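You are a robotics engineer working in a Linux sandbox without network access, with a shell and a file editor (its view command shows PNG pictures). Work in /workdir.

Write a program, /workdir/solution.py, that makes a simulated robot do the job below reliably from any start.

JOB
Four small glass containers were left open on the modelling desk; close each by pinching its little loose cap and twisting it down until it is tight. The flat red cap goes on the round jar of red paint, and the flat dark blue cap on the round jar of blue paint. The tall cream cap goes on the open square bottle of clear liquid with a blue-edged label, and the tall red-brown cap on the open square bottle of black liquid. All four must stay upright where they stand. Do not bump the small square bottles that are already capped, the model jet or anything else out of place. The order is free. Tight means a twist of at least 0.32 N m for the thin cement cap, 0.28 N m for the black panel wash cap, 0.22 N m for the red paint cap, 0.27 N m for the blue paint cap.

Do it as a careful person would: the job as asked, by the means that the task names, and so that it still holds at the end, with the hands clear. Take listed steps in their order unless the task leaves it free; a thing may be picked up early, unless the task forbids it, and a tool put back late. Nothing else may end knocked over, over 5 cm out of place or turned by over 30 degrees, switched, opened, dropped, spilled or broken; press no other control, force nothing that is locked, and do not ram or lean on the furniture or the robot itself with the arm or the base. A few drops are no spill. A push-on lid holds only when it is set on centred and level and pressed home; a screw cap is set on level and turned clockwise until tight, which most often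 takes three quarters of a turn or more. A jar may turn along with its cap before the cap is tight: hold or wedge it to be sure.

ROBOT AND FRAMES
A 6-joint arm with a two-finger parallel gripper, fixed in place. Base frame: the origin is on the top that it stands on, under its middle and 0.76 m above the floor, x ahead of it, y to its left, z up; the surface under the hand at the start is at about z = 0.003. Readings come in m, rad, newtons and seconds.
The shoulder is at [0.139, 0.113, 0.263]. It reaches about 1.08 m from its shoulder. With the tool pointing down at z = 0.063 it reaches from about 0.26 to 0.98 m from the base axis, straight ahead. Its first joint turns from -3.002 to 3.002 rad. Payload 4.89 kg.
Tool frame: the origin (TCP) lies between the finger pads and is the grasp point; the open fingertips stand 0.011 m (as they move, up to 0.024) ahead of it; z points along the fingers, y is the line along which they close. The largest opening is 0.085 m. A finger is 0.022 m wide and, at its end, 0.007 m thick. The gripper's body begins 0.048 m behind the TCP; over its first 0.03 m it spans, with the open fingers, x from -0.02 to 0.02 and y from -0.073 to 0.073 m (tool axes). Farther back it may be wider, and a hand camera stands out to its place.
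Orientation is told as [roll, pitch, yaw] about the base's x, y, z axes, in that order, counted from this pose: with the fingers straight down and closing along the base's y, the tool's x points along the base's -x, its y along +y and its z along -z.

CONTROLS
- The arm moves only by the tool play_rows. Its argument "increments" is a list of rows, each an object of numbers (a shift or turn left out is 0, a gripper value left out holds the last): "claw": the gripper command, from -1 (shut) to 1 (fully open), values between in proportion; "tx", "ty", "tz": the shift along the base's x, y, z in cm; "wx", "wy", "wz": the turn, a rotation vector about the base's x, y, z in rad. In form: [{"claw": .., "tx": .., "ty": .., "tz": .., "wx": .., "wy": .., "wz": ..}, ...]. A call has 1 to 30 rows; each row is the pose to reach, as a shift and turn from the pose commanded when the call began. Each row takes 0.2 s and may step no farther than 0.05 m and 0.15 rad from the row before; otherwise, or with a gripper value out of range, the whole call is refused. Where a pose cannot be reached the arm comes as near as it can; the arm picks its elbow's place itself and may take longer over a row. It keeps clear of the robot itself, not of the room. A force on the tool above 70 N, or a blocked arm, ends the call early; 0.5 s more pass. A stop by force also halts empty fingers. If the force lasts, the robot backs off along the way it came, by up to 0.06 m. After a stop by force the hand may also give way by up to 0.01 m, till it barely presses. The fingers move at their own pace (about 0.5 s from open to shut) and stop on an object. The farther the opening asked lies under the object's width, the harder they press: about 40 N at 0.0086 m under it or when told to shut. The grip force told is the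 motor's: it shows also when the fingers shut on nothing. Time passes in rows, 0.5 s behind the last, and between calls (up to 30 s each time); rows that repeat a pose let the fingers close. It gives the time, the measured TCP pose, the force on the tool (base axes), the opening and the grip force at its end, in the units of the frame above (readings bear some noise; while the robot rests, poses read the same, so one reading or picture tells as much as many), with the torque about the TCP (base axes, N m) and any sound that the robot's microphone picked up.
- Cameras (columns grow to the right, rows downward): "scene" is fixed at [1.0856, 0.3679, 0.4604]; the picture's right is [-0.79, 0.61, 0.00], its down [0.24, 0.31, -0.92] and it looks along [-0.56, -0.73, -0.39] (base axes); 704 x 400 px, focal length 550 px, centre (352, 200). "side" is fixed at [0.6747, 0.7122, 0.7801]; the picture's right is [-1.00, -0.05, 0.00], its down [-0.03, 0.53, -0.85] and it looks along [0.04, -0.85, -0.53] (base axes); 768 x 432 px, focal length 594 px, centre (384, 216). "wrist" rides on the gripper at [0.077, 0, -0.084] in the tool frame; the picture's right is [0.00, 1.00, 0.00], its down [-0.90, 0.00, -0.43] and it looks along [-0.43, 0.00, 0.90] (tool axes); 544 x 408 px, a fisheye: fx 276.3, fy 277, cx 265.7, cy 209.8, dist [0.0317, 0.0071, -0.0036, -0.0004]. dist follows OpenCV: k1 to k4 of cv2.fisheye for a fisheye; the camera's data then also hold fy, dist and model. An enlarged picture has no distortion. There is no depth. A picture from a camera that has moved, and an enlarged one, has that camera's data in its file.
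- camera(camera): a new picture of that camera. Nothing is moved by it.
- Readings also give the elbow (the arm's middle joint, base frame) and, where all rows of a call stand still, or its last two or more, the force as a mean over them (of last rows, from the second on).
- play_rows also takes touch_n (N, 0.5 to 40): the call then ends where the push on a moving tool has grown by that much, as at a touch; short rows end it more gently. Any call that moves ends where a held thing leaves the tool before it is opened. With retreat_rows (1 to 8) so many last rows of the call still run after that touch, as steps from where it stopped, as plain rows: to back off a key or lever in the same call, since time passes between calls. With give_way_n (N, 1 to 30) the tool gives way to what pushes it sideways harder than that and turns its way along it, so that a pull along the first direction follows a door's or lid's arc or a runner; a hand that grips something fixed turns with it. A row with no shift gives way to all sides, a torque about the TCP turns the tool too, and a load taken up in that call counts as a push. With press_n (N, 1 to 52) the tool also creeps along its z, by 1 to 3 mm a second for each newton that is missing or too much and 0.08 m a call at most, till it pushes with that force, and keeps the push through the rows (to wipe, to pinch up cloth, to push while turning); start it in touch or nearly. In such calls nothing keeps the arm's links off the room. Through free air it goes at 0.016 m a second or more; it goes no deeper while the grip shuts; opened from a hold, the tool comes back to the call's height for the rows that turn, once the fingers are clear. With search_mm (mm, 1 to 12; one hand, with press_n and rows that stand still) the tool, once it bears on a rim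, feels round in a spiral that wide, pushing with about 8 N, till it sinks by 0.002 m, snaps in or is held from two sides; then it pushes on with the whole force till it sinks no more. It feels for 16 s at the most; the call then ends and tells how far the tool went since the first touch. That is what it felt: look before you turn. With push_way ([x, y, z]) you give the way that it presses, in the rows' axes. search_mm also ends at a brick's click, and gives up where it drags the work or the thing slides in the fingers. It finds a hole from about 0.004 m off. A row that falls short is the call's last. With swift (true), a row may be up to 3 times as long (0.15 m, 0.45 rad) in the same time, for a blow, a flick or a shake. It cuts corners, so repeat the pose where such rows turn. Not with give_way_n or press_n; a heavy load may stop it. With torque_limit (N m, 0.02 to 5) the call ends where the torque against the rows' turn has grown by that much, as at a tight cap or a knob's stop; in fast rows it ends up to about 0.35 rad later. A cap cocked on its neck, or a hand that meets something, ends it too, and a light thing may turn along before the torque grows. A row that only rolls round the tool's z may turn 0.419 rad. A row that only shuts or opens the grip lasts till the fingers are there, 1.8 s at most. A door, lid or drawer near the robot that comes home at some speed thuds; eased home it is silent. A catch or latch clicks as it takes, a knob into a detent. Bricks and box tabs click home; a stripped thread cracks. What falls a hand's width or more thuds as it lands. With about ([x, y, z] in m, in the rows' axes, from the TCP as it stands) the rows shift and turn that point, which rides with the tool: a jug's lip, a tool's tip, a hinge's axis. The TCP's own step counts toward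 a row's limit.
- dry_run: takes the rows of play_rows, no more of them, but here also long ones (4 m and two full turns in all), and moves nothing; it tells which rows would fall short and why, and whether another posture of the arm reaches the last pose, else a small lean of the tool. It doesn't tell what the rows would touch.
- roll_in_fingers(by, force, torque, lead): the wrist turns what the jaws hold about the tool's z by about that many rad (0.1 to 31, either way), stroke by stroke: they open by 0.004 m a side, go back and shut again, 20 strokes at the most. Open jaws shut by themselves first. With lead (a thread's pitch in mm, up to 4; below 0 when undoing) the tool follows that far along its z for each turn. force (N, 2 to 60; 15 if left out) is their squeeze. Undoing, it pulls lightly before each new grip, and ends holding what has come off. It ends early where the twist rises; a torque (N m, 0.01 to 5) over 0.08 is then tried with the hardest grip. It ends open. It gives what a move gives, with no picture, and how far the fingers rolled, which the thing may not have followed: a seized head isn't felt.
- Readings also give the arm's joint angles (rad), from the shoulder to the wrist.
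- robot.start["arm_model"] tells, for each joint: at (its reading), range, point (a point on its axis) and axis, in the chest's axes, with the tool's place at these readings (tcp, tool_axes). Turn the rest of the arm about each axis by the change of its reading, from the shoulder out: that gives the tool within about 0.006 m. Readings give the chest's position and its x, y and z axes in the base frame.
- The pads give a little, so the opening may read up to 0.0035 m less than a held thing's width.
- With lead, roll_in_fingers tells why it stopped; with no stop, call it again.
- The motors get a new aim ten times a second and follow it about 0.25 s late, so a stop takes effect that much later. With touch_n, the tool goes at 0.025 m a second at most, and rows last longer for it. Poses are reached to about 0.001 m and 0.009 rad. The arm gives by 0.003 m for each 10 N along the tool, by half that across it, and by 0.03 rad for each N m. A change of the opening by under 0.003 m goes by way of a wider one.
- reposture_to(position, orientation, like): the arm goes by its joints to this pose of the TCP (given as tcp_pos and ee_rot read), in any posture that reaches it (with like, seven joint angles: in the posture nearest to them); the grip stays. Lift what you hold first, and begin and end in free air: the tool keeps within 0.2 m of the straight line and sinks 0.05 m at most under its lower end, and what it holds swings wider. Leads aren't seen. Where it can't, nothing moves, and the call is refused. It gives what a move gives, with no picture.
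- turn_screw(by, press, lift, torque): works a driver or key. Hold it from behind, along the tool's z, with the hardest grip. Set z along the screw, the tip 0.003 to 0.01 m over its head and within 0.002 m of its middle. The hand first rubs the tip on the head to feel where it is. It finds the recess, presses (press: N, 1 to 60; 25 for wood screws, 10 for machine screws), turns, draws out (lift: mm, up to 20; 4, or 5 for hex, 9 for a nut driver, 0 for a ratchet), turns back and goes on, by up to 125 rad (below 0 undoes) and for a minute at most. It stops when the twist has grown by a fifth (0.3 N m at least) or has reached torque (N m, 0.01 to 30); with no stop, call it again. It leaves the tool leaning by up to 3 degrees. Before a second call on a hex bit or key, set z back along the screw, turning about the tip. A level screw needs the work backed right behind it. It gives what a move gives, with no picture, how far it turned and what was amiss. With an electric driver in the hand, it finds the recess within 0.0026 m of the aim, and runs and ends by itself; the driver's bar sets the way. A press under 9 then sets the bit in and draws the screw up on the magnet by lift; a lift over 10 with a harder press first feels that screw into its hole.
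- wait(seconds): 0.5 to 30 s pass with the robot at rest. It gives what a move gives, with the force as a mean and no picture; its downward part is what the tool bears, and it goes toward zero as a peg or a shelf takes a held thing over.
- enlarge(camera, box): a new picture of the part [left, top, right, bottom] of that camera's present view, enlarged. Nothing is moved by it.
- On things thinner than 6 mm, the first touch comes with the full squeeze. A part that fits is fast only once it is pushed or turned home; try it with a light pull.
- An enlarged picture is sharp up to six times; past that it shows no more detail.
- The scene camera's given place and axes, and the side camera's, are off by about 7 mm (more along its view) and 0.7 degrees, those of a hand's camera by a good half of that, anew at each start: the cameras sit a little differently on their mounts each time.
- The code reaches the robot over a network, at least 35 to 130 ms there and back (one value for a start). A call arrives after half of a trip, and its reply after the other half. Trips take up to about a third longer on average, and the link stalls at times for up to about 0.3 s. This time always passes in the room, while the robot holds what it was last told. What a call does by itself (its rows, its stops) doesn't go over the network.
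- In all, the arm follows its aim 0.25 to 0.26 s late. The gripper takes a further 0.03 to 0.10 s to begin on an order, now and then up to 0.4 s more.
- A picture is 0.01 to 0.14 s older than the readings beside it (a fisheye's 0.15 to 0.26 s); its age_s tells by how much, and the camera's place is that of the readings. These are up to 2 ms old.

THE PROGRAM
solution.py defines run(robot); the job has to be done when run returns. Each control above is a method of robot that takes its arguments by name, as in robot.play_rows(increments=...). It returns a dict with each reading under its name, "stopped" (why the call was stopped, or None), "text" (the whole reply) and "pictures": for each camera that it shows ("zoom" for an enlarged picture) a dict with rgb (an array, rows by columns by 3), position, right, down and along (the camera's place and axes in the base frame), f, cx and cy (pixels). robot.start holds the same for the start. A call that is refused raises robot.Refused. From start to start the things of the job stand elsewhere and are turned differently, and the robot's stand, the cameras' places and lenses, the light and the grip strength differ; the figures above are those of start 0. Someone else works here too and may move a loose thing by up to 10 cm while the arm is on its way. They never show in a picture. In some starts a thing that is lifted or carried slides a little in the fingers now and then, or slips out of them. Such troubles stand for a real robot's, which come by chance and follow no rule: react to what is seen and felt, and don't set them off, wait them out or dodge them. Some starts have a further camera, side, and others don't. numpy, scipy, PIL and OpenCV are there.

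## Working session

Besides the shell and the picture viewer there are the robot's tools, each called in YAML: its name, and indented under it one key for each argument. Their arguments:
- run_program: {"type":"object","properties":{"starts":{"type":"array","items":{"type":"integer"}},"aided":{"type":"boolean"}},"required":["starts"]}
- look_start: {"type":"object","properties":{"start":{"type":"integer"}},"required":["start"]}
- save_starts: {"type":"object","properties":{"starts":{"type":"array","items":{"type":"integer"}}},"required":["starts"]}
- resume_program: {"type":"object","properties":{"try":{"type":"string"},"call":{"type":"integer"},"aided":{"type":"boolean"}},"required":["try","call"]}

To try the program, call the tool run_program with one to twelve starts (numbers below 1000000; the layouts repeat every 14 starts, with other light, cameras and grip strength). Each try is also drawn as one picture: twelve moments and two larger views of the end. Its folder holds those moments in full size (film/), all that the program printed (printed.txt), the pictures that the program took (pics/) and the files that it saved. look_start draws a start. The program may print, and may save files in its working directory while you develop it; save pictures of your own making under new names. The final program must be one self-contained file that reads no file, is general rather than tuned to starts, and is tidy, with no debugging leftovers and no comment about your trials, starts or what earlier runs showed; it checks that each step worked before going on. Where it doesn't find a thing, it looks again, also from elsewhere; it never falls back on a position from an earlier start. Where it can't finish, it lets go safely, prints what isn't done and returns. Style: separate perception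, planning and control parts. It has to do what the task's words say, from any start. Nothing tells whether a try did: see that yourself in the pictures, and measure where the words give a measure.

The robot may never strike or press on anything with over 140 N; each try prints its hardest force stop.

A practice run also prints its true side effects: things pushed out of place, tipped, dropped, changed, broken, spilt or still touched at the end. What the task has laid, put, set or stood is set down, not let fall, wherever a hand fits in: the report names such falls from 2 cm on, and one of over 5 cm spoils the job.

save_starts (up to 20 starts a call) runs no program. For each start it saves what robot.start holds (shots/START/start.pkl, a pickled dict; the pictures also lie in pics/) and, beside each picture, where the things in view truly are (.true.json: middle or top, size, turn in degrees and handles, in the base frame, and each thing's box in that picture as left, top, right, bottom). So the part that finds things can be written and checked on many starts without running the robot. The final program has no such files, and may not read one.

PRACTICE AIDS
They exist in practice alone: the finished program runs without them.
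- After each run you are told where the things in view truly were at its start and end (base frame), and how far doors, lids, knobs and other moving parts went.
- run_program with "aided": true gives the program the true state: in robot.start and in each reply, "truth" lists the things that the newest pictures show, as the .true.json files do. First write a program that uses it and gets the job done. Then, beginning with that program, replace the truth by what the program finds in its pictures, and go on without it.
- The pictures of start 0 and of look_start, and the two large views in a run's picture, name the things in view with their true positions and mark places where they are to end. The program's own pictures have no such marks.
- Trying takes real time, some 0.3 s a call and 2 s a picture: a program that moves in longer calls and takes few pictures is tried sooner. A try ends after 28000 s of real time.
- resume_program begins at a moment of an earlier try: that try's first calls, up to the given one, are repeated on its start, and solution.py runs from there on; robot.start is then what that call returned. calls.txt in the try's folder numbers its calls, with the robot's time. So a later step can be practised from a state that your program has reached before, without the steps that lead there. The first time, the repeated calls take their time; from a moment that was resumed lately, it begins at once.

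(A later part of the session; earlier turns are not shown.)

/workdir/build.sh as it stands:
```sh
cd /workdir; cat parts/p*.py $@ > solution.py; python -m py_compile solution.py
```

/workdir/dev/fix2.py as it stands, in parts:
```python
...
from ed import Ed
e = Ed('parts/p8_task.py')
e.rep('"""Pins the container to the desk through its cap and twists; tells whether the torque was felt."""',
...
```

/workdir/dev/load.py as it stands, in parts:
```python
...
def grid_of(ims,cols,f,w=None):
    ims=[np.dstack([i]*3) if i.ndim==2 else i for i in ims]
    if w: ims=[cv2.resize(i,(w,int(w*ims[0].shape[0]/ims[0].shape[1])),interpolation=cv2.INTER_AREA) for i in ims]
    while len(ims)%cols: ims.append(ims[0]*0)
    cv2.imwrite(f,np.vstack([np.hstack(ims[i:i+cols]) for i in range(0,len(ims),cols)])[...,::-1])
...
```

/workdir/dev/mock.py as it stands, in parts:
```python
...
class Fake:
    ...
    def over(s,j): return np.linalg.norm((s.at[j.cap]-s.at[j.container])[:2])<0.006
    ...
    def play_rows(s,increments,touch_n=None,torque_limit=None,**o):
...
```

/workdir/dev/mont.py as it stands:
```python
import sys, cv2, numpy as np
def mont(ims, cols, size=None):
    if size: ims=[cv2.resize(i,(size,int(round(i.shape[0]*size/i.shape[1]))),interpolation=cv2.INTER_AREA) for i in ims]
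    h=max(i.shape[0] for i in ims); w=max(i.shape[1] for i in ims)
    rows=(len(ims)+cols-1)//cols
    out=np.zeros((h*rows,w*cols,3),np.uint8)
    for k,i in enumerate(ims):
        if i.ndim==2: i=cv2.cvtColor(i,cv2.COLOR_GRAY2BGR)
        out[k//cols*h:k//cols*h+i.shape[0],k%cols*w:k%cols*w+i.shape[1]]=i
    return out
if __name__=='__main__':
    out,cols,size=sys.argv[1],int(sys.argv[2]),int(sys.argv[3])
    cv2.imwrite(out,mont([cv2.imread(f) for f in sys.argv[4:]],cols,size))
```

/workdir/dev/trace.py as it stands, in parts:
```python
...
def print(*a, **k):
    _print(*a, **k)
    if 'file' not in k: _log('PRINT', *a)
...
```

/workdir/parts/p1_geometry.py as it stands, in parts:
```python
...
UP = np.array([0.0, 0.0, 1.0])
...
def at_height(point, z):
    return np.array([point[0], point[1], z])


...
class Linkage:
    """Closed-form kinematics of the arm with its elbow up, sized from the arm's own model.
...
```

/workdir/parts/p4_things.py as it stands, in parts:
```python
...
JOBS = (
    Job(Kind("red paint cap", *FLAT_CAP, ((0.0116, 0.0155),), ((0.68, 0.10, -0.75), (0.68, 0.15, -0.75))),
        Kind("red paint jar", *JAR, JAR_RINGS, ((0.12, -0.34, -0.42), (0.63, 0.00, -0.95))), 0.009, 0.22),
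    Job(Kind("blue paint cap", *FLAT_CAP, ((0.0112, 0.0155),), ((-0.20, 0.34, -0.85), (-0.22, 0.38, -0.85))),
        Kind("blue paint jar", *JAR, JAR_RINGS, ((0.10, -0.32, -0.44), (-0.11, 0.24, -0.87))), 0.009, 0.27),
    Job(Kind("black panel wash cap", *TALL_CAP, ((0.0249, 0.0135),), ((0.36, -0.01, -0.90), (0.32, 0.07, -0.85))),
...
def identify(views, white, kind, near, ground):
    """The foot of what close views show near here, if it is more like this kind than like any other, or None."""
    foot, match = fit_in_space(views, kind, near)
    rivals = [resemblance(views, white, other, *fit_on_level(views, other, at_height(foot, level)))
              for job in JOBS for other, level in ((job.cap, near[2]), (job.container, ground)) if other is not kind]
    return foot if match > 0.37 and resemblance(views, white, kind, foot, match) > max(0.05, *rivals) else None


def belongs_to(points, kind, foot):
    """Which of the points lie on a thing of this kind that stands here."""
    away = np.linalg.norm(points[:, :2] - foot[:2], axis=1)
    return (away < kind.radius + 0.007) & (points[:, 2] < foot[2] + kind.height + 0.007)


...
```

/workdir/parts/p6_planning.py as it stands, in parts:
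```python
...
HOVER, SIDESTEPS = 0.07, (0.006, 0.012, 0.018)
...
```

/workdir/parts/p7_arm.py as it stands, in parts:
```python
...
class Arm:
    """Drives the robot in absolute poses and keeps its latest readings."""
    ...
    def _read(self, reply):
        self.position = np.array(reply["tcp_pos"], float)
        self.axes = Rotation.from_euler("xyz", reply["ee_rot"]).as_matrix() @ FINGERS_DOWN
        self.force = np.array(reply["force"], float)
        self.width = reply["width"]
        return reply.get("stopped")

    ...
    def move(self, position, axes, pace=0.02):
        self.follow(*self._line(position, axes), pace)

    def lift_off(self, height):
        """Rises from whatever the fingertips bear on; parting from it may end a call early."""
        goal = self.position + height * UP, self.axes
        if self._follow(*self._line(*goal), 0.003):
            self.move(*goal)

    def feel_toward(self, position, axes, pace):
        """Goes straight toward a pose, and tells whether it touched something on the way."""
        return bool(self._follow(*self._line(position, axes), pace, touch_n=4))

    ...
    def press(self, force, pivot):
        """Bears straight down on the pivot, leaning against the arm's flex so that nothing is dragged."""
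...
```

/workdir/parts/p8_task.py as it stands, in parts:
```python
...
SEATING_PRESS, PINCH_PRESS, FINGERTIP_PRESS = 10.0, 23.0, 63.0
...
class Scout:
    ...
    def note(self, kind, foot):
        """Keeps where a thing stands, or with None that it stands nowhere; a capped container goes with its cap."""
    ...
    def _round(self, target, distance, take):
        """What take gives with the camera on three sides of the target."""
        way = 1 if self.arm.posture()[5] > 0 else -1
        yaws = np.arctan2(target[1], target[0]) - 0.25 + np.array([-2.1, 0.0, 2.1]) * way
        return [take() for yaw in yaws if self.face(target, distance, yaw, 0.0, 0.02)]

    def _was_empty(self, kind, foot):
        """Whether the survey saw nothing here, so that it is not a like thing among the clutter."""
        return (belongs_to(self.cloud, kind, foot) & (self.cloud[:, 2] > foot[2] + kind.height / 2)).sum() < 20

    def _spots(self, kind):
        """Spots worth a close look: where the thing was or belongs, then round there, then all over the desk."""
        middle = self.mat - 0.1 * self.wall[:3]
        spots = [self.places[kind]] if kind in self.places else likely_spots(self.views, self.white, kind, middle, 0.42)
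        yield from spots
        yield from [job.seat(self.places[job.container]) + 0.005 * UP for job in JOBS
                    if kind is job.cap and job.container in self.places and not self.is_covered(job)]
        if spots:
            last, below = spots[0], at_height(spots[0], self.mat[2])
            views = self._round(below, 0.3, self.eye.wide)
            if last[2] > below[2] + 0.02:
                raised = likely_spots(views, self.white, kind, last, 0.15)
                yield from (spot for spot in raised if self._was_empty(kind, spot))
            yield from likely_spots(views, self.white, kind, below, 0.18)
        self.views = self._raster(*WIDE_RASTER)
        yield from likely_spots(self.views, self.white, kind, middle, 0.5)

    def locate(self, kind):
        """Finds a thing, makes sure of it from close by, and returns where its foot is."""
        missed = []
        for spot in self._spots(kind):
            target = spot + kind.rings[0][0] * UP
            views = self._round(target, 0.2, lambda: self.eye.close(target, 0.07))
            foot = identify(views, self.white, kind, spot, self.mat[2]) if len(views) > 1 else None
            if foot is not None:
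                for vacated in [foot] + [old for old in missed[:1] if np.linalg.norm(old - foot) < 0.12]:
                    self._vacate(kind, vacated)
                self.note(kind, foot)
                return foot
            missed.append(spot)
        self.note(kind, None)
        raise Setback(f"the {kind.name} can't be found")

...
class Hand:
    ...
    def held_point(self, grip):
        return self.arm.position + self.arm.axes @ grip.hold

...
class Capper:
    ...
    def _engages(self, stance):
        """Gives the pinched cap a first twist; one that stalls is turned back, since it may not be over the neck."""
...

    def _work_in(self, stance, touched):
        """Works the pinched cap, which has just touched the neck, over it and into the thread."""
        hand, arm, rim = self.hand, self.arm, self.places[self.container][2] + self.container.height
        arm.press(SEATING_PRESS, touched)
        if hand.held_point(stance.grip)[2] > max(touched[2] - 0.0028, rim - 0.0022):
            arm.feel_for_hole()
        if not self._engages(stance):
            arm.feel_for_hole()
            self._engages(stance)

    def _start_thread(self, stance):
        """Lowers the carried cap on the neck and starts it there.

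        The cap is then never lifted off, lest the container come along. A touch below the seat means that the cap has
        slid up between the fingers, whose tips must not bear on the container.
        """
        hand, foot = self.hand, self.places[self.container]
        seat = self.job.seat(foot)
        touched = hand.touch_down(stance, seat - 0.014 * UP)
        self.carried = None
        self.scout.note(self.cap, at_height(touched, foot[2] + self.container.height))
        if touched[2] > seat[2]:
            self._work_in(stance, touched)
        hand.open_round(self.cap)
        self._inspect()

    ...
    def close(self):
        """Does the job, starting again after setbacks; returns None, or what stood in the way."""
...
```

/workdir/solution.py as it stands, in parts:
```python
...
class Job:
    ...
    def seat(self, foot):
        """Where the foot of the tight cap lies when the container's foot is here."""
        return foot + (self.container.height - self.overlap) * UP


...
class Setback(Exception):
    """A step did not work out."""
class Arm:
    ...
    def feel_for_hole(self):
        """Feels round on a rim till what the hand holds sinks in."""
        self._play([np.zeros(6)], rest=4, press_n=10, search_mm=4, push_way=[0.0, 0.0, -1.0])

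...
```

View /workdir/tmp/a.png

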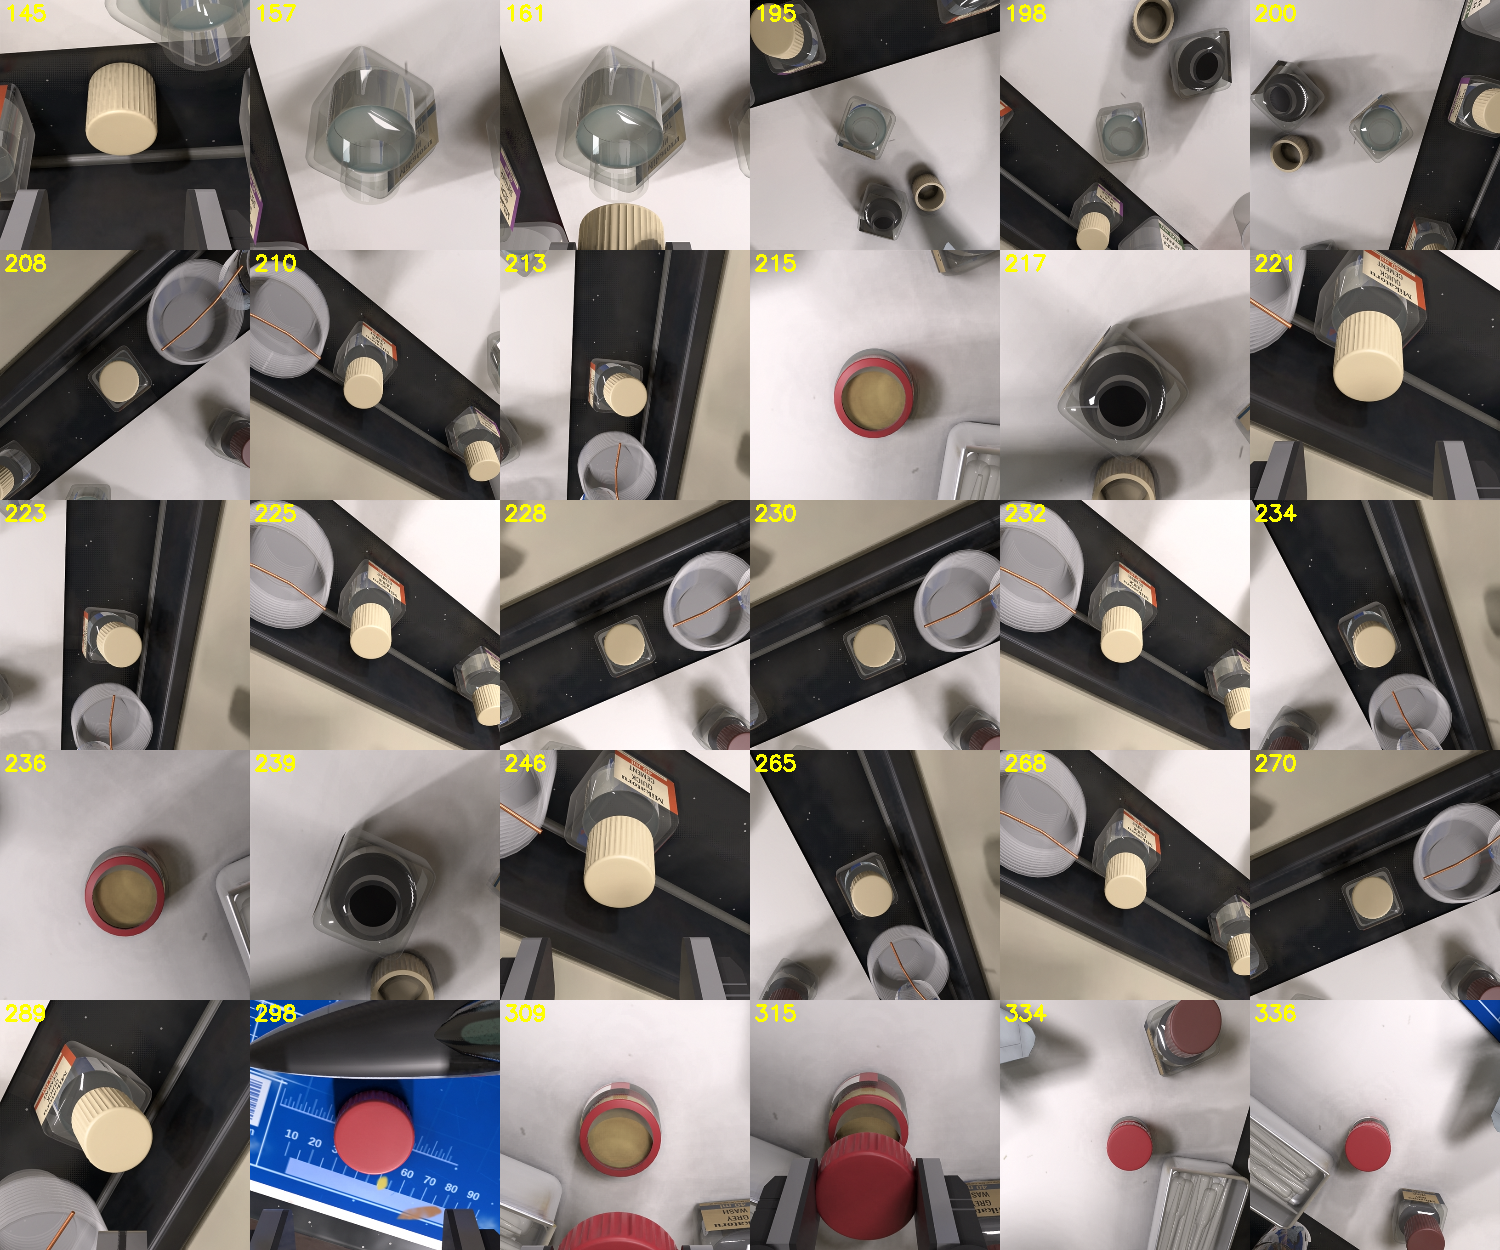

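```bash
cd /workdir; sed -n 125,190p runs/055_start153/calls.txt | cut -c1-170 | tr '\n' ';'; echo; cat runs/055_start153/pics/161_zoom.json | cut -c1-600; echo; sed -n 49,215p parts/p7_arm.py
```

```text
125 343.1 s play_rows;126 344.1 s play_rows;127 345.1 s play_rows;128 346.3 s play_rows;129 347.3 s play_rows;130 348.9 s play_rows;131 352.2 s play_rows;132 353.2 s play_rows;133 353.3 s enlarge;134 356.7 s play_rows;135 357.6 s play_rows;136 358.6 s play_rows;137 358.7 s enlarge;138 360.0 s play_rows;139 361.0 s play_rows;140 363.8 s play_rows;141 365.4 s play_rows;142 366.7 s play_rows;143 368.1 s play_rows;144 369.5 s play_rows;145 386.3 s play_rows;146 388.0 s play_rows;147 389.4 s play_rows;148 390.8 s play_rows;149 391.7 s play_rows;150 393.1 s play_rows;151 394.4 s play_rows;152 395.6 s play_rows;153 396.8 s play_rows;154 413.9 s play_rows;155 415.5 s play_rows;156 416.9 s play_rows;157 418.3 s play_rows;158 419.2 s play_rows;159 420.6 s play_rows;160 421.9 s play_rows;161 423.3 s play_rows;162 424.5 s play_rows;163 425.7 s play_rows;164 426.9 s play_rows;165 427.8 s play_rows;166 429.4 s play_rows;167 432.5 s play_rows;168 432.5 s enlarge;169 436.7 s play_rows;170 436.8 s enlarge;171 441.0 s play_rows;172 441.0 s enlarge;173 443.3 s play_rows;174 443.3 s camera;175 447.5 s play_rows;176 447.6 s camera;177 451.7 s play_rows;178 451.8 s camera;179 453.6 s play_rows;180 453.6 s enlarge;181 457.4 s play_rows;182 457.5 s enlarge;183 461.5 s play_rows;184 461.6 s enlarge;185 464.4 s play_rows;186 464.5 s enlarge;187 466.8 s play_rows;188 466.8 s enlarge;189 469.5 s play_rows;190 473.5 s play_rows;
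{"position": [0.7531, 0.1292, 0.1552], "right": [-0.6453, 0.764, 0.0081], "down": [0.5005, 0.4147, 0.7601], "along": [0.5773, 0.4944, -0.6499], "f": 976.6, "cx": 282.4, "cy": 396.5, "age_s": 0.17}

    def _error(self, position, axes):
        return np.r_[position - self.position, turn_between(self.axes, axes)]

    def _follow(self, positions, axes, pace, **options):
        """Goes through closely spaced poses, by no more than pace in a row, and tells why it stopped, if it did."""
        while len(positions):
            steps = np.c_[positions - self.position, Rotation.from_matrix(axes @ self.axes.T).as_rotvec()]
            rows = [np.zeros(6)]
            for done, step in enumerate(steps, 1):
                following = steps[done] - rows[-1] if done < len(steps) else np.full(6, np.inf)
                if np.linalg.norm(following[:3]) > pace or np.linalg.norm(following[3:]) > 0.14:
                    rows.append(step)
                    if len(rows) > 26 or np.linalg.norm(step[3:]) > 2.6:
                        break
            stopped = self._play(rows[1:], **options)
            if stopped:
                return stopped
            if np.linalg.norm(self.position - positions[done - 1]) > 0.02:
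                raise Setback("the arm fell short of where it was to go")
            positions, axes = positions[done:], axes[done:]
        return None

    def _line(self, position, axes):
        steps = np.linspace(0, 1, 151)[1:, None] * self._error(position, axes)
        return self.position + steps[:, :3], turn(steps[:, 3:]) @ self.axes

    def follow(self, positions, axes, pace=0.04):
        """Goes through poses that ought to be free."""
        stopped = self._follow(positions, axes, pace)
        if stopped:
            raise Setback(f"a move was cut short ({stopped})")

    def move(self, position, axes, pace=0.02):
        self.follow(*self._line(position, axes), pace)

    def lift_off(self, height):
        """Rises from whatever the fingertips bear on; parting from it may end a call early."""
        goal = self.position + height * UP, self.axes
        if self._follow(*self._line(*goal), 0.003):
            self.move(*goal)

    def feel_toward(self, position, axes, pace):
        """Goes straight toward a pose, and tells whether it touched something on the way."""
        return bool(self._follow(*self._line(position, axes), pace, touch_n=4))

    def posture(self):
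        return self.linkage.posture(self.position, self.axes)

    def yaw(self):
        return np.arctan2(-self.axes[1, 0], -self.axes[0, 0])

    def travel(self, route):
        self.follow(*self.linkage.pose(along_route(route, 300)[0]))

    def settle(self, position, axes):
        """Takes out what is left of the error in the pose."""
        for _ in range(4):
            error = self._error(position, axes)
            if np.linalg.norm(error[:2]) < 0.0004 and abs(error[2]) < 0.0008 and np.linalg.norm(error[3:]) < 0.007:
                break
            self.move(self.position + 0.8 * error[:3], turn(0.8 * error[3:]) @ self.axes)

    def set_opening(self, opening):
        self.opening = opening
        self._play([np.zeros(6)])

    def _flex(self, position, axes, pivot):
        """How far the tool shifts and turns for each newton that pushes it up at the pivot."""
        load = np.r_[UP, np.cross(pivot - position, UP)]
        jacobian = self.linkage.jacobian(position, axes)
        return jacobian @ (JOINT_GIVE * (load @ jacobian)) + np.r_[axes @ (TOOL_GIVE * axes[2]), TOOL_TILT * load[3:]]

    def press(self, force, pivot):
        """Bears straight down on the pivot, leaning against the arm's flex so that nothing is dragged."""
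        for _ in range(6):
            missing = force - self.force[2]
            if abs(missing) < 2 and np.linalg.norm(self.force[:2]) < 2.5:
                return
            step = -self._flex(self.position, self.axes, pivot) * missing * (0.9 if missing > 8 else 0.6)
            step[:2] += 0.18e-3 * self.force[:2]
            stopped = self._ramp(step, int(abs(missing) / 7) + 1, rest=3)
            if stopped:
                raise Setback(f"a press was cut short ({stopped})")
        if self.force[2] < 0.4 * force:
            raise Setback("what the hand bears on gives way")

    def relieve(self, pivot):
        """Takes the load off the pivot."""
        for _ in range(3):
            if self.force[2] < 3:
                break
            self._ramp(self._flex(self.position, self.axes, pivot) * self.force[2], int(self.force[2] / 12) + 1, rest=2)

    def feel_for_hole(self):
        """Feels round on a rim till what the hand holds sinks in."""
        self._play([np.zeros(6)], rest=4, press_n=10, search_mm=4, push_way=[0.0, 0.0, -1.0])

    def twist(self, pivot, angle, pace, torque):
        """Screws clockwise round the upright through the pivot, under load; tells whether the torque stopped it."""
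        load, steps = self.force[2], []
        bent = load * self._flex(self.position, self.axes, pivot)
        for turned in np.linspace(0, angle, int(np.ceil(abs(angle) / pace)) + 1)[1:]:
            spin = turn(-turned * UP)
            position = pivot + spin @ (self.position - pivot) - THREAD_LEAD * turned * UP
            bend = load * self._flex(position, spin @ self.axes, pivot)
            steps.append(np.r_[position - self.position - bend[:3] + bent[:3],
                               turn_between(turn(-bent[3:]), turn(-bend[3:]) @ spin)])
        stopped = self._play(steps, rest=2, torque_limit=torque)
        if stopped and "torque" not in stopped:
            raise Setback(f"a twist was cut short ({stopped})")
        return bool(stopped)


class Eye:
    """Takes pictures with the hand's camera, corrected for the way it is mounted."""

    def __init__(self, arm):
        self.arm = arm
        self.correction = np.zeros(6)
        self.in_tool = View(arm.robot.start["pictures"]["wrist"])
        self.in_tool.position = arm.axes.T @ (self.in_tool.position - arm.position)
        self.in_tool.axes = arm.axes.T @ self.in_tool.axes

    def view_of(self, picture):
        arm = self.arm
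        return View(picture, (arm.position, arm.axes, np.clip(arm.width, 0, FULL_OPENING))).remount(self.correction)

    def wide(self):
        return self.view_of(self.arm.call("camera", camera="wrist")["pictures"]["wrist"])

    def close(self, target, half):
        """An enlarged view of what lies within half of the target."""
        local = self.arm.axes.T @ (target - self.arm.position)
        reach = self.in_tool.focal * half / np.linalg.norm(local - self.in_tool.position)
        box = np.clip(self.in_tool.project(local) + [-reach, reach], 0, self.in_tool.size).ravel()
        reply = self.arm.call("enlarge", camera="wrist", box=[int(side) for side in box])
        return self.view_of(reply["pictures"]["zoom"])

    def all_round(self, pictures=None):
        """Views from every camera; in those of the fixed ones the arm is left out."""
        arm = self.arm
        cameras = arm.robot.start["pictures"]
        pictures = pictures or {name: arm.call("camera", camera=name)["pictures"][name] for name in cameras}
        centres, radii, _ = arm.linkage.balls(arm.position, arm.axes)
        fingers = [(0, side * (arm.width / 2 + 0.012), z) for side in (-1, 1) for z in (0, -0.03, -0.06)]
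        centres, radii = np.vstack([centres, arm.position + fingers @ arm.axes.T]), np.r_[radii, [0.022] * len(fingers)]
        return [self.view_of(picture) if name == "wrist" else View(picture).hide(centres, radii)
                for name, picture in pictures.items()]
```

```bash
cd /workdir && sed -n 30,80p dev/trace.py | cut -c1-260; grep -n "def pinches" -B3 -A16 parts/p6_planning.py; grep -n "def plan_way_in" -A22 parts/p6_planning.py; cat dev/load.py | head -40
```

```text
    def g(*a, **k):
        r = f(*a, **k)
        try: after(r, *a)
        except Exception as e: _log('HOOK ERROR', name, repr(e))
        return r
    if cls: setattr(cls, name, g)
    else: globals()[name] = g
_st = lambda s: s and 'yaw %.0f pitch %.0f bank %.0f sweep %.0f hold %s cost %.2f' % (*np.degrees([s.yaw, s.grip.pitch, s.grip.bank, s.sweep]), s.grip.hold * 1000, s.cost)
def _caller():
    return [f.function for f in _inspect.stack(0)[2:7] if f.function not in ('g', '<lambda>', '_ramp', '_play', '_after_play')][:2]
def _after_play(r, s, *a):
    w = _caller()
    if r or w[0] in ('press', 'twist', 'feel_for_hole', 'set_opening'):
        _log('   ', w[0], 'p', s.position * 1000, 'roll %.0f' % np.degrees(s.posture()[5]), 'F', s.force, 'w', s.width, (r or '')[:50])
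    if w[0] == 'feel_for_hole': _log(_state['rep']['text'][:300])
_wrap(Arm, '_play', _after_play)
_plan_route = plan_route
def plan_route(ob, a, b):
    r = _plan_route(ob, a, b)
    try:
        if r is None: _log('NO ROUTE', a * 1000, b * 1000)
        else:
            P = along_route(r, 100)[0]; room = ob.of_posture(P); k = room.argmin()
            c, rad, _ = ob.linkage.balls(*ob.linkage.pose(P)); d = ob.lamp.query(c)[0] - rad; i, j = np.unravel_index(d.argmin(), d.shape)
            if room[k] < 0.015 or _state.get('all'): _log('route', len(r), 'room %.1f at %d/%d' % (room[k] * 1000, k, len(P)), 'lamp %.1f ball %d at %d' % (d.min() * 1000, j, i), (r * 1000).round().astype(int).tolist())
    except Exception as e: _log('HOOK ERROR route', repr(e))
    return r
_wrap(None, 'find_lamp', lambda r, v, *a: _log('find_lamp', len(v), None if r is None else r * 1000))
_wrap(Scout, '_view_lamp', lambda r, s: _log('lamp', s.lamp * 1000, 'mat', s.mat * 1000, len(r)))
def _after_survey(r, s):
    _log('survey', len(s.views), 'lamp', s.lamp * 1000, 'wall', s.wall * 1000, 'mount', s.eye.correction * 1000, 'level', s.mat[2], len(s.cloud)); np.save('cloud.npy', s.cloud.astype(np.float32))
_wrap(Scout, 'survey', _after_survey)
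_wrap(None, 'fit_in_space', lambda r, v, k, near: _log('fit', k.name, len(v), r[0] * 1000, 'match %.2f' % r[1], 'err', _err(k, r[0])))
_wrap(None, 'fit_on_level', lambda r, v, k, near: len(v) == 1 and _log('glance', k.name, (r[0] - near) * 1000, 'match %.2f' % r[1], 'err', _err(k, near)))
_wrap(Hand, 'descend', lambda r, s, st, place: _log('down', _st(st)))
_wrap(Scout, 'note', lambda r, s, k, foot: [_log('  gap %.1f' % (s._gap(j) * 1000), foot * 1000) for j in JOBS if j.cap is k and s.is_covered(j)])
_wrap(None, 'identify', lambda r, *a: r is None and _log('  rejected'))
_wrap(Hand, 'touch_down', lambda r, s, st, place: _log('  touch', r * 1000, 'above aim %.1f' % ((r - place)[2] * 1000)))
_wrap(Capper, '_engages', lambda r, s, st: _log('  engages', r))
_wrap(Hand, 'slide_over', lambda r, s, g, place: _log('  slid', (s.held_point(g) - place) * 1000))
def _true(s, tag):
    c, k = _T.get(s.cap.name), _T.get(s.container.name)
    tn = lambda t: [v for n, v in t.items() if 'turn' in n or 'yaw' in n][:1]
    if c and k: _log('TRUE', tag, s.cap.name, 'cap z', np.array(c['foot_top_z']) * 1000, tn(c), 'container', np.array(k['centre']) * 1000, tn(k))
for _n in ('_pick', '_set_on', '_screw_down', '_bear_and_twist'):
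    _wrap(Capper, _n, lambda r, s, *a, n=_n: (_state.__setitem__('capper', s), _true(s, n + ' %s %s' % (r, a[1:]))))
def _held(r, s, *a):
    c = _state.get('capper')
    if c and c.carried and c.cap.name in _T:
        s.arm.call('camera', camera='wrist'); t = _T[c.cap.name]
        foot = s.arm.position + s.arm.axes @ c.carried.hold
140-        return place - HOVER * self.pose(place)[1][:, 2]
141-
142-
143:def pinches(cap):
144-    """The grips with the pads on the cap's side and their corners above its foot; they hold the middle of that foot."""
145-    for pitch, depth, aside in itertools.product(PITCHES, (0.015, 0.009), (0.0, 0.003)):
146-        up = tool_axes(0.0, pitch)[2]
147-        tips = max(cap.height - depth, 0.003 + 0.011 * abs(up[0]))
148-        contact = cap.height - tips - aside * abs(up[0])
149-        if contact > 0.006:
150-            hold = tip_ahead(2 * cap.radius) * UP - tips * up + [aside * np.sign(pitch), 0, 0]
151-            yield Grip(pitch, 0.0, 2 * cap.radius + FINGER_GAP, hold, 0.6 * abs(pitch) + 0.001 / contact + 20 * aside)
152-
153-
154-def fingertip_grips():
155-    """The shut hand, upright or banked round the edge where its tips meet; these hold the middle of that edge."""
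156-    return [Grip(0.0, bank, 0.0, tip_ahead(0.0) * UP, 1.5 * abs(bank) + 8 * max(abs(bank) - STEEP_BANK, 0))
157-            for bank in BANKS]
158-
159-
212:def plan_way_in(obstacles, points, stance, cap, rim):
213-    """The places by which a carried cap comes over a rim: straight down, or beside it and in under an overhang."""
214-    near, boxes = within_reach(points, rim, -np.inf), hand_boxes(2 * cap.radius)
215-
216-    def cap_room(way):
217-        return cap_clearance(near, cap, [stance.standoff(at_height(way[0], rim[2])), *way])
218-
219-    def room(way):
220-        poses = [stance.pose(place) for place in way]
221-        return min([FAIR_ROOM, cap_room(way)] + [hand_clearance(near, *pose, boxes) for pose in poses]
222-                   + [obstacles.of_arm(*pose) - 0.004 for pose in poses])
223-
224-    straight = [rim + 0.018 * UP, rim + 0.011 * UP]
225-    if cap_room(straight) > FAIR_ROOM:
226-        return straight
227-    best = max([straight] + [[beside + 0.018 * UP, beside + 0.004 * UP, rim + 0.004 * UP]
228-                             for sidestep in SIDESTEPS for beside in circle(rim, sidestep, 12)[0]], key=room)
229-    return best if room(best) > LEAST_ROOM else None
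230-
231-
232-def plan_press(obstacles, points, top):
233-    """The stance in which the fingertips bear on the top of a cap and turn it, or None."""
234-    near = within_reach(points, top, -np.inf)
import glob,pickle,sys,json,os
sys.path.insert(0,'/workdir/dev')
for _f in sorted(glob.glob('/workdir/parts/p*.py')): exec(compile(open(_f).read(),_f,'exec'))
from mont import mont
def start_of(i): return pickle.load(open(f'/workdir/shots/{i}/start.pkl','rb'))
def truth(i):
    T={}
    for f in glob.glob(f'/workdir/shots/{i}/pics/*.true.json'):
        for t in json.load(open(f))['things']: T[t['name']]=t
    return T
def desk(i,P):
    P=np.array(P,float)
    if i%14==4: return P+[0.05,0,0]
    if i%14==13: return (P-[0.6,-0.43,0])@turn(UP*np.pi/4).T+[0.7283,0.1202,0]
    return P
def axes_of(e): return Rotation.from_euler('xyz',e).as_matrix()@FINGERS_DOWN
def true_lamp(i): return np.r_[desk(i,[0.395,-0.19,0])[:2],np.pi/4*(i%14==13)]
def true_wall(i,y=-0.586):
    n=heading(np.pi/2+np.pi/4*(i%14==13)); return np.r_[n,-n@desk(i,[0.5,y,0])]
_cache={}
def data(i):
    log,T=pickle.load(open(f'/workdir/data/{i}.pkl','rb'))
    V={}
    for e in log[1:]: V.setdefault(e[0],[]).append(View(e[1],(*e[2],e[3])))
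    f=f'/workdir/data/mount{i}.npy'
    if os.path.exists(f):
        for vs in V.values():
            for v in vs: v.remount(np.load(f))
    return log[0][1],V,T
def grid_of(ims,cols,f,w=None):
    ims=[np.dstack([i]*3) if i.ndim==2 else i for i in ims]
    if w: ims=[cv2.resize(i,(w,int(w*ims[0].shape[0]/ims[0].shape[1])),interpolation=cv2.INTER_AREA) for i in ims]
    while len(ims)%cols: ims.append(ims[0]*0)
    cv2.imwrite(f,np.vstack([np.hstack(ims[i:i+cols]) for i in range(0,len(ims),cols)])[...,::-1])
def topmap(P,mid,half,cell,zmax=0.2,dot=1):
    n=int(2*half/cell); im=np.zeros((n,n,3),np.uint8)
    P=P[np.argsort(P[:,2])]; ij=((P[:,:2]-mid[:2]+half)/cell).astype(int); ok=((ij>=0)&(ij<n)).all(1)
    col=cv2.applyColorMap((np.clip((P[:,2]+0.005)/zmax,0,1)*255).astype(np.uint8)[:,None],cv2.COLORMAP_TURBO)[:,0,::-1]
    for a in range(dot):
        for b in range(dot): im[(ij[ok,1]+a).clip(0,n-1),(ij[ok,0]+b).clip(0,n-1)]=col[ok]
```

```bash
cd /workdir && python - <<'E'
p='parts/p8_task.py'; s=open(p).read()
def rep(a,b):
    global s
    assert s.count(a)==1,a
    s=s.replace(a,b)
rep('''        return (belongs_to(self.cloud, kind, foot) & (self.cloud[:, 2] > foot[2] + kind.height / 2)).sum() < 20
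''','''        return (belongs_to(self.cloud, kind, foot) & (self.cloud[:, 2] > self.mat[2] + 0.025)).sum() < 20

    def _examine(self, kind, spot):
        """The foot of a thing of this kind that close views from several sides show near the spot, or None."""
        target = spot + kind.rings[0][0] * UP
        views = self._round(target, 0.2, lambda: self.eye.close(target, 0.07))
        return identify(views, self.white, kind, spot, self.mat[2]) if len(views) > 1 else None

    def _stands_open(self, cap):
        """Whether this cap's container is still seen open in its place, so that the cap can't have left on it."""
        return any(self._examine(job.container, self.places[job.container]) is not None
                   for job in JOBS if job.cap is cap and job.container in self.places)
''')
rep("            if last[2] > below[2] + 0.02:\n","            if last[2] > below[2] + 0.02 and not self._stands_open(kind):\n")
rep('''            target = spot + kind.rings[0][0] * UP
            views = self._round(target, 0.2, lambda: self.eye.close(target, 0.07))
            foot = identify(views, self.white, kind, spot, self.mat[2]) if len(views) > 1 else None
''','''            foot = self._examine(kind, spot)
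''')
open(p,'w').write(s)
E
cat > dev/e62.py <<'E'


def run(robot):
    np.set_printoptions(precision=1, suppress=True, linewidth=200)
    arm = Arm.__new__(Arm); arm.robot = robot; arm.linkage = Linkage(robot.start); arm.opening = 0.0; arm._read(robot.start)
    T = {}
    def show(tag):
        r = robot.camera(camera="wrist")
        T.update({t["name"]: t for t in r["truth"]})
        c, b = T.get("thin cement cap"), T.get("thin cement")
        print(tag, "tcp", arm.position * 1000, "F", arm.force, "w", arm.width, "cap", c and (c["centre"], c["foot_top_z"], c.get("size"), {k: v for k, v in c.items() if "tilt" in k or "lean" in k}), "bottle", b and (b["centre"], b["foot_top_z"]), flush=True)
    show("start"); print(T.get("thin cement cap")); print(arm.axes.round(3).tolist())
    robot.enlarge(camera="wrist", box=[200, 200, 340, 400])
    arm.feel_toward(arm.position - 0.035 * UP, arm.axes, 0.0015); show("touch")
    pivot = lambda: at_height(np.array(T["thin cement cap"]["centre"]), T["thin cement cap"]["foot_top_z"][0])
    arm.press(SEATING_PRESS, pivot()); show("pressed")
    robot.enlarge(camera="wrist", box=[200, 200, 340, 400])
    r = robot.play_rows(increments=[{"claw": -1}] * 5, press_n=10, search_mm=4, push_way=[0.0, 0.0, -1.0]); arm._read(r); print(r["text"][:260]); show("searched")
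    robot.enlarge(camera="wrist", box=[200, 200, 340, 400])
E
sh build.sh dev/e62.py; sed -n 108,124p runs/055_start153/calls.txt | tr '\n' ';'
```

```text
108 282.3 s enlarge;109 286.3 s play_rows;110 286.3 s enlarge;111 293.1 s play_rows;112 293.2 s enlarge;113 297.5 s play_rows;114 297.6 s enlarge;115 301.8 s play_rows;116 301.9 s enlarge;117 329.1 s play_rows;118 333.9 s play_rows;119 335.3 s play_rows;120 336.2 s play_rows;121 337.2 s play_rows;122 337.3 s enlarge;123 341.2 s play_rows;124 342.2 s play_rows;
```

resume_program:
  try: "055_start153"
  call: 139
  aided: true

```text
start 153: the program ran to its end; ended at 383 s after 10 calls; force stops 0; side effects: thin cement/cap is still touched; picture: runs/056_start153/film.png
truly, at the start (base frame, m): black panel wash middle [0.8, 0.261, 0.028], turned -167.0 degrees; thin cement middle [0.842, 0.203, 0.028], turned -175.0 degrees; red paint jar middle [0.658, 0.091, 0.024], turned -23.0 degrees; blue paint jar middle [0.863, 0.396, 0.024], turned -135.0 degrees; grey panel wash middle [0.728, 0.12, 0.028], turned -105.0 degrees; desk lamp shade middle [0.413, 0.145, 0.283], turned to 0.0 degrees (shut 0.0, open 45.0); desk lamp arm middle [0.429, -0.14, 0.309], turned to 0.0 degrees (shut 0.0, open 75.0); sponge middle [0.286, -0.004, 0.019]; lid middle [0.273, 0.142, 0.009], turned -136.0 degrees; masking marker middle [0.294, 0.191, 0.009], turned -135.0 degrees; sanding block middle [0.382, 0.064, 0.011], turned -45.0 degrees
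truly, at the end (base frame, m): black panel wash middle [0.8, 0.261, 0.028], turned -167.0 degrees; thin cement middle [0.845, 0.205, 0.028], turned -161.0 degrees; red paint jar middle [0.658, 0.091, 0.024], turned -23.0 degrees; blue paint jar middle [0.863, 0.396, 0.024], turned -135.0 degrees; grey panel wash middle [0.728, 0.12, 0.028], turned -105.0 degrees; thin cement cap middle [0.845, 0.205, 0.062], turned -39.0 degrees; decal softener cap middle [0.926, 0.177, 0.053], turned -135.0 degrees; quick cement cap middle [0.834, 0.085, 0.053], turned -135.0 degrees; decal softener middle [0.926, 0.177, 0.025], turned -135.0 degrees; quick cement middle [0.834, 0.085, 0.025], turned -135.0 degrees; grey panel wash cap middle [0.728, 0.12, 0.056], turned -105.0 degrees; lacquer thinner cap middle [0.973, 0.229, 0.103], turned -135.0 degrees; lacquer thinner middle [0.973, 0.229, 0.05], turned -135.0 degrees; copper wire middle [0.787, 0.035, 0.061], turned -131.0 degrees; starboard wing middle [0.699, 0.277, 0.072], turned 63.0 degrees; portion cup middle [0.789, 0.037, 0.044], turned -135.0 degrees
truly, parts that move: desk lamp shade turns from 0 (shut) to 45 (open) degrees: 0 at the start, 0 to 0 on the way, 0 at the end; desk lamp arm turns from 0 (shut) to 75 (open) degrees: 0 at the start, 0 to 0 on the way, 0 at the end; port tailplane turns from 0 (shut) to 16 (open) degrees: 0 at the start, 0 to 0 on the way, 0 at the end; starboard tailplane turns from 0 (shut) to 16 (open) degrees: 0 at the start, 0 to 0 on the way, 0 at the end; turntable plate turns from 0 (shut) to 360 (open) degrees: -0 at the start, -0 to -0 on the way, -0 at the end; speaker key slides from 0 (shut) to 2 (open) mm: -0 at the start, -0 to -0 on the way, -0 at the end
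start tcp [832.9 195.7 102.6] F [-0.7 -0.7 -0.5] w 0.0272 cap ([0.843, 0.204, 0.077], [0.064, 0.09], [0.027, 0.027, 0.026], {'tilt': 1}) bottle ([0.842, 0.203, 0.028], [0.003, 0.053])
{'name': 'thin cement cap', 'centre': [0.843, 0.204, 0.077], 'size': [0.027, 0.027, 0.026], 'yaw': -42.0, 'tilt': 1, 'foot_top_z': [0.064, 0.09]}
[[-0.698, -0.645, 0.311], [-0.59, 0.764, 0.26], [-0.405, -0.002, -0.914]]
touch tcp [832.  196.4  91.9] F [-0.2  0.1 -0.3] w 0.0272 cap ([0.843, 0.205, 0.066], [0.053, 0.079], [0.027, 0.027, 0.026], {'tilt': 0}) bottle ([0.843, 0.203, 0.028], [0.003, 0.053])
pressed tcp [832.3 196.   91.8] F [-0.9  1.4  9.4] w 0.0272 cap ([0.843, 0.205, 0.066], [0.053, 0.079], [0.027, 0.027, 0.026], {'tilt': 0}) bottle ([0.843, 0.203, 0.028], [0.003, 0.053])
time: 382.5
tcp_pos: [0.8353, 0.1959, 0.0879]
ee_rot: [0.016, -0.414, 0.696]
force: [-1.3, 2.1, 8.9]
mean force: [-0.41, 0.06, 8.05]
ft_torque: [0.14, -0.14, 0.04]
width: 0.0272
finger_force: 41.6
joint angles: [-0.005, 0.848, 0.0, 1.466, 2.628, 1.297, -0.661]
searched tcp [835.3 195.9  87.9] F [-1.3  2.1  8.9] w 0.0272 cap ([0.845, 0.205, 0.062], [0.049, 0.075], [0.027, 0.027, 0.026], {'tilt': 1}) bottle ([0.845, 0.205, 0.028], [0.003, 0.053])
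```

```bash
cd /workdir && cp tmp/final_v5.py solution.py; d=$(ls -d runs/056*); cat $d/printed.txt | cut -c1-420; python - <<'E'
import glob,cv2,numpy as np,sys
sys.path.insert(0,'dev')
from load import *
fs=['runs/055_start153/pics/145_zoom.png','runs/055_start153/pics/161_zoom.png']+sorted(glob.glob('runs/056*/pics/*_zoom.png'))[-3:]
grid_of([cv2.resize(cv2.imread(f)[...,::-1],(400,480)) for f in fs],3,'tmp/a.png')
E
```

```text
start tcp [832.9 195.7 102.6] F [-0.7 -0.7 -0.5] w 0.0272 cap ([0.843, 0.204, 0.077], [0.064, 0.09], [0.027, 0.027, 0.026], {'tilt': 1}) bottle ([0.842, 0.203, 0.028], [0.003, 0.053])
{'name': 'thin cement cap', 'centre': [0.843, 0.204, 0.077], 'size': [0.027, 0.027, 0.026], 'yaw': -42.0, 'tilt': 1, 'foot_top_z': [0.064, 0.09]}
[[-0.698, -0.645, 0.311], [-0.59, 0.764, 0.26], [-0.405, -0.002, -0.914]]
touch tcp [832.  196.4  91.9] F [-0.2  0.1 -0.3] w 0.0272 cap ([0.843, 0.205, 0.066], [0.053, 0.079], [0.027, 0.027, 0.026], {'tilt': 0}) bottle ([0.843, 0.203, 0.028], [0.003, 0.053])
pressed tcp [832.3 196.   91.8] F [-0.9  1.4  9.4] w 0.0272 cap ([0.843, 0.205, 0.066], [0.053, 0.079], [0.027, 0.027, 0.026], {'tilt': 0}) bottle ([0.843, 0.203, 0.028], [0.003, 0.053])
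time: 382.5
tcp_pos: [0.8353, 0.1959, 0.0879]
ee_rot: [0.016, -0.414, 0.696]
force: [-1.3, 2.1, 8.9]
mean force: [-0.41, 0.06, 8.05]
ft_torque: [0.14, -0.14, 0.04]
width: 0.0272
finger_force: 41.6
joint angles: [-0.005, 0.848, 0.0, 1.466, 2.628, 1.297, -0.661]
searched tcp [835.3 195.9  87.9] F [-1.3  2.1  8.9] w 0.0272 cap ([0.845, 0.205, 0.062], [0.049, 0.075], [0.027, 0.027, 0.026], {'tilt': 1}) bottle ([0.845, 0.205, 0.028], [0.003, 0.053])
```

View /workdir/tmp/a.png

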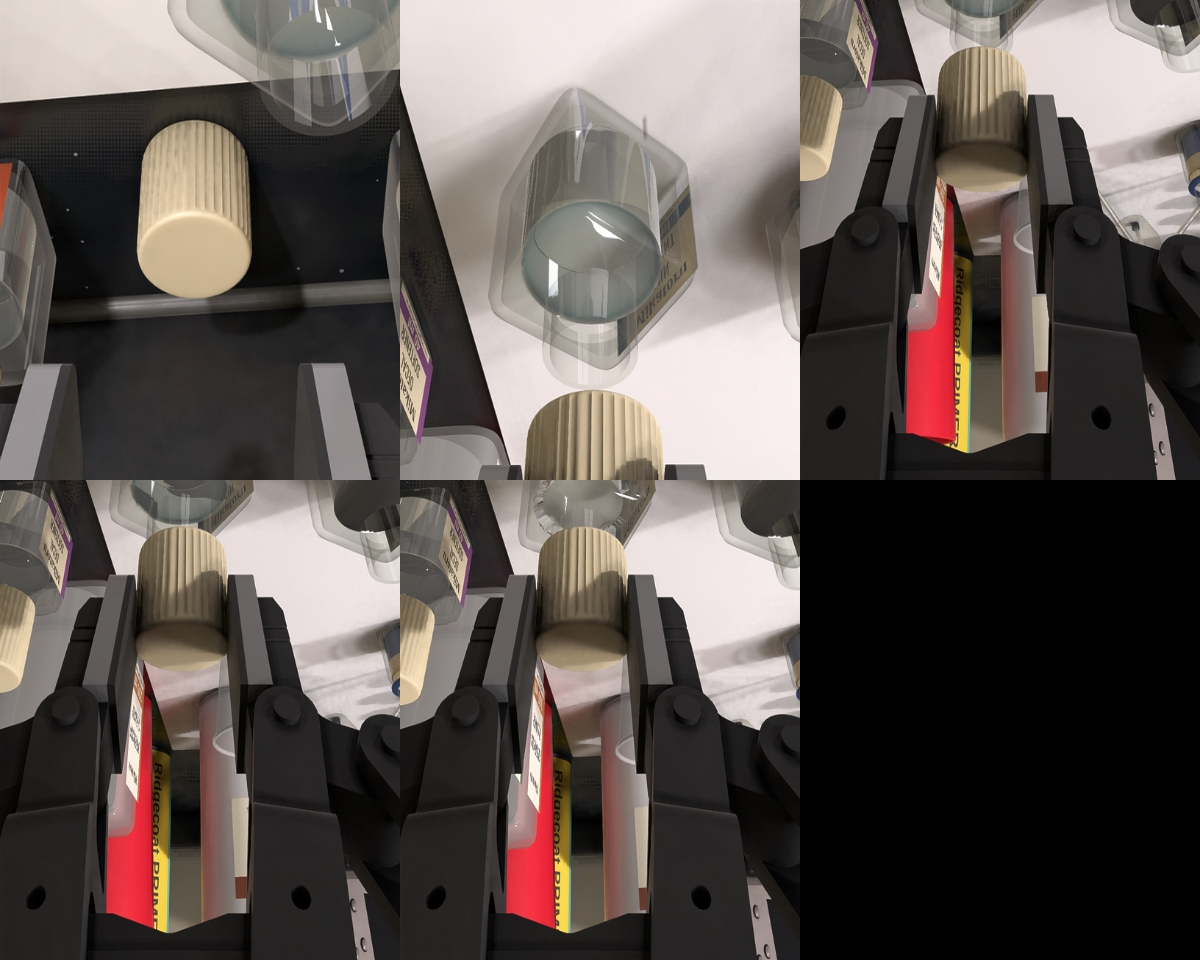

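```bash
cd /workdir; python - <<'E'
s=open('dev/e62.py').read()
s=s[:s.index('    show("start")')]+'''    show("start")
    print("mean force", robot.wait(seconds=2)["force"])
    robot.enlarge(camera="wrist", box=[200, 140, 340, 340])
    arm.lift_off(0.012); show("lifted"); print("mean force", robot.wait(seconds=2)["force"])
    robot.enlarge(camera="wrist", box=[200, 140, 340, 340])
    arm.move(arm.position - HOVER * arm.axes[:, 2], arm.axes); show("risen")
'''
open('dev/e63.py','w').write(s)
E
sh build.sh dev/e63.py
```

```text
(no output)
```

resume_program:
  try: "055_start153"
  call: 163
  aided: true

```text
start 153: the program ran to its end; ended at 438 s after 9 calls; force stops 0; side effects: thin cement was pushed out of place; thin cement/cap is still touched; picture: runs/057_start153/film.png
truly, at the start (base frame, m): black panel wash middle [0.8, 0.261, 0.028], turned -167.0 degrees; thin cement middle [0.842, 0.203, 0.028], turned -175.0 degrees; red paint jar middle [0.658, 0.091, 0.024], turned -23.0 degrees; blue paint jar middle [0.863, 0.396, 0.024], turned -135.0 degrees; grey panel wash middle [0.728, 0.12, 0.028], turned -105.0 degrees; desk lamp shade middle [0.413, 0.145, 0.283], turned to 0.0 degrees (shut 0.0, open 45.0); desk lamp arm middle [0.429, -0.14, 0.309], turned to 0.0 degrees (shut 0.0, open 75.0); sponge middle [0.286, -0.004, 0.019]; lid middle [0.273, 0.142, 0.009], turned -136.0 degrees; masking marker middle [0.294, 0.191, 0.009], turned -135.0 degrees; sanding block middle [0.382, 0.064, 0.011], turned -45.0 degrees
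truly, at the end (base frame, m): black panel wash middle [0.8, 0.261, 0.028], turned -167.0 degrees; thin cement middle [0.815, 0.209, 0.106], turned -152.0 degrees; red paint jar middle [0.658, 0.091, 0.024], turned -23.0 degrees; blue paint jar middle [0.863, 0.396, 0.024], turned -135.0 degrees; grey panel wash middle [0.728, 0.12, 0.028], turned -105.0 degrees; thin cement cap middle [0.815, 0.209, 0.139], turned -95.0 degrees; grey panel wash cap middle [0.728, 0.12, 0.056], turned -105.0 degrees; starboard wing middle [0.699, 0.277, 0.072], turned 63.0 degrees; decal softener cap middle [0.926, 0.177, 0.053], turned -135.0 degrees; quick cement cap middle [0.834, 0.085, 0.053], turned -135.0 degrees; lacquer thinner cap middle [0.973, 0.229, 0.103], turned -135.0 degrees; decal softener middle [0.926, 0.177, 0.025], turned -135.0 degrees; quick cement middle [0.834, 0.085, 0.025], turned -135.0 degrees; starboard tailplane middle [0.626, 0.207, 0.061], turned to 0.0 degrees (shut 0.0, open 16.0); copper wire middle [0.787, 0.035, 0.061], turned -131.0 degrees; lacquer thinner middle [0.973, 0.229, 0.05], turned -135.0 degrees
truly, parts that move: desk lamp shade turns from 0 (shut) to 45 (open) degrees: 0 at the start, 0 to 0 on the way, 0 at the end; desk lamp arm turns from 0 (shut) to 75 (open) degrees: 0 at the start, 0 to 0 on the way, 0 at the end; starboard tailplane turns from 0 (shut) to 16 (open) degrees: 0 at the start, 0 to 0 on the way, 0 at the end
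start tcp [830.4 204.4  87.3] F [-0.7 -0.7 -1.5] w 0.0269 cap ([0.843, 0.202, 0.062], [0.049, 0.075], [0.027, 0.027, 0.026], {'tilt': 1}) bottle ([0.844, 0.202, 0.029], [0.003, 0.054])
mean force [-0.1, 0.9, -0.8]
lifted tcp [831.4 204.6  99.2] F [ 0.8 -0.5 -0.9] w 0.0269 cap ([0.844, 0.202, 0.074], [0.061, 0.087], [0.027, 0.027, 0.026], {'tilt': 1}) bottle ([0.845, 0.202, 0.041], [0.015, 0.066])
mean force [-0.2, 0.4, -0.4]
risen tcp [801.8 211.6 165. ] F [ 0.4 -0.1 -0.8] w 0.0269 cap ([0.815, 0.209, 0.139], [0.126, 0.153], [0.027, 0.027, 0.026], {'tilt': 1}) bottle ([0.815, 0.209, 0.106], [0.081, 0.131])
```

```bash
cd /workdir && cp tmp/final_v5.py solution.py; python - <<'E'
p='parts/p8_task.py'; s=open(p).read()
def rep(a,b):
    global s
    assert s.count(a)==1,a
    s=s.replace(a,b)
rep('''    def _work_in(self, stance, touched):
        """Works the pinched cap, which has just touched the neck, over it and into the thread."""
        hand, arm, rim = self.hand, self.arm, self.places[self.container][2] + self.container.height
        arm.press(SEATING_PRESS, touched)
        if hand.held_point(stance.grip)[2] > max(touched[2] - 0.0028, rim - 0.0022):
            arm.feel_for_hole()
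        if not self._engages(stance):
            arm.feel_for_hole()
            self._engages(stance)
''','''    def _works_in(self, stance, touched):
        """Works the pinched cap, which has just touched the neck, into the thread; tells whether it has gone over."""
        hand, arm, rim = self.hand, self.arm, self.places[self.container][2] + self.container.height
        sunk = max(touched[2] - 0.0028, rim - 0.0022)
        arm.press(SEATING_PRESS, touched)
        if hand.held_point(stance.grip)[2] > sunk:
            arm.feel_for_hole()
        if self._engages(stance):
            return True
        arm.feel_for_hole()
        return self._engages(stance) or hand.held_point(stance.grip)[2] < sunk
''')
rep('''        The cap is then never lifted off, lest the container come along. A touch below the seat means that the cap has
        slid up between the fingers, whose tips must not bear on the container.
''','''        A cap that stays up on the rim is kept in the hand, lest it fall; one that has gone over the neck is never
        lifted, lest the container come along. A touch below the seat means that the cap has slid up between the
        fingers, whose tips must not bear on the container.
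''')
rep('''        if touched[2] > seat[2]:
            self._work_in(stance, touched)
''','''        if touched[2] > seat[2] and not self._works_in(stance, touched):
            self.carried = stance.grip
            self.scout.note(self.cap, None)
            raise Setback(f"the {self.cap.name} does not go over the neck")
''')
open(p,'w').write(s)
E
```

```text
(no output)
```

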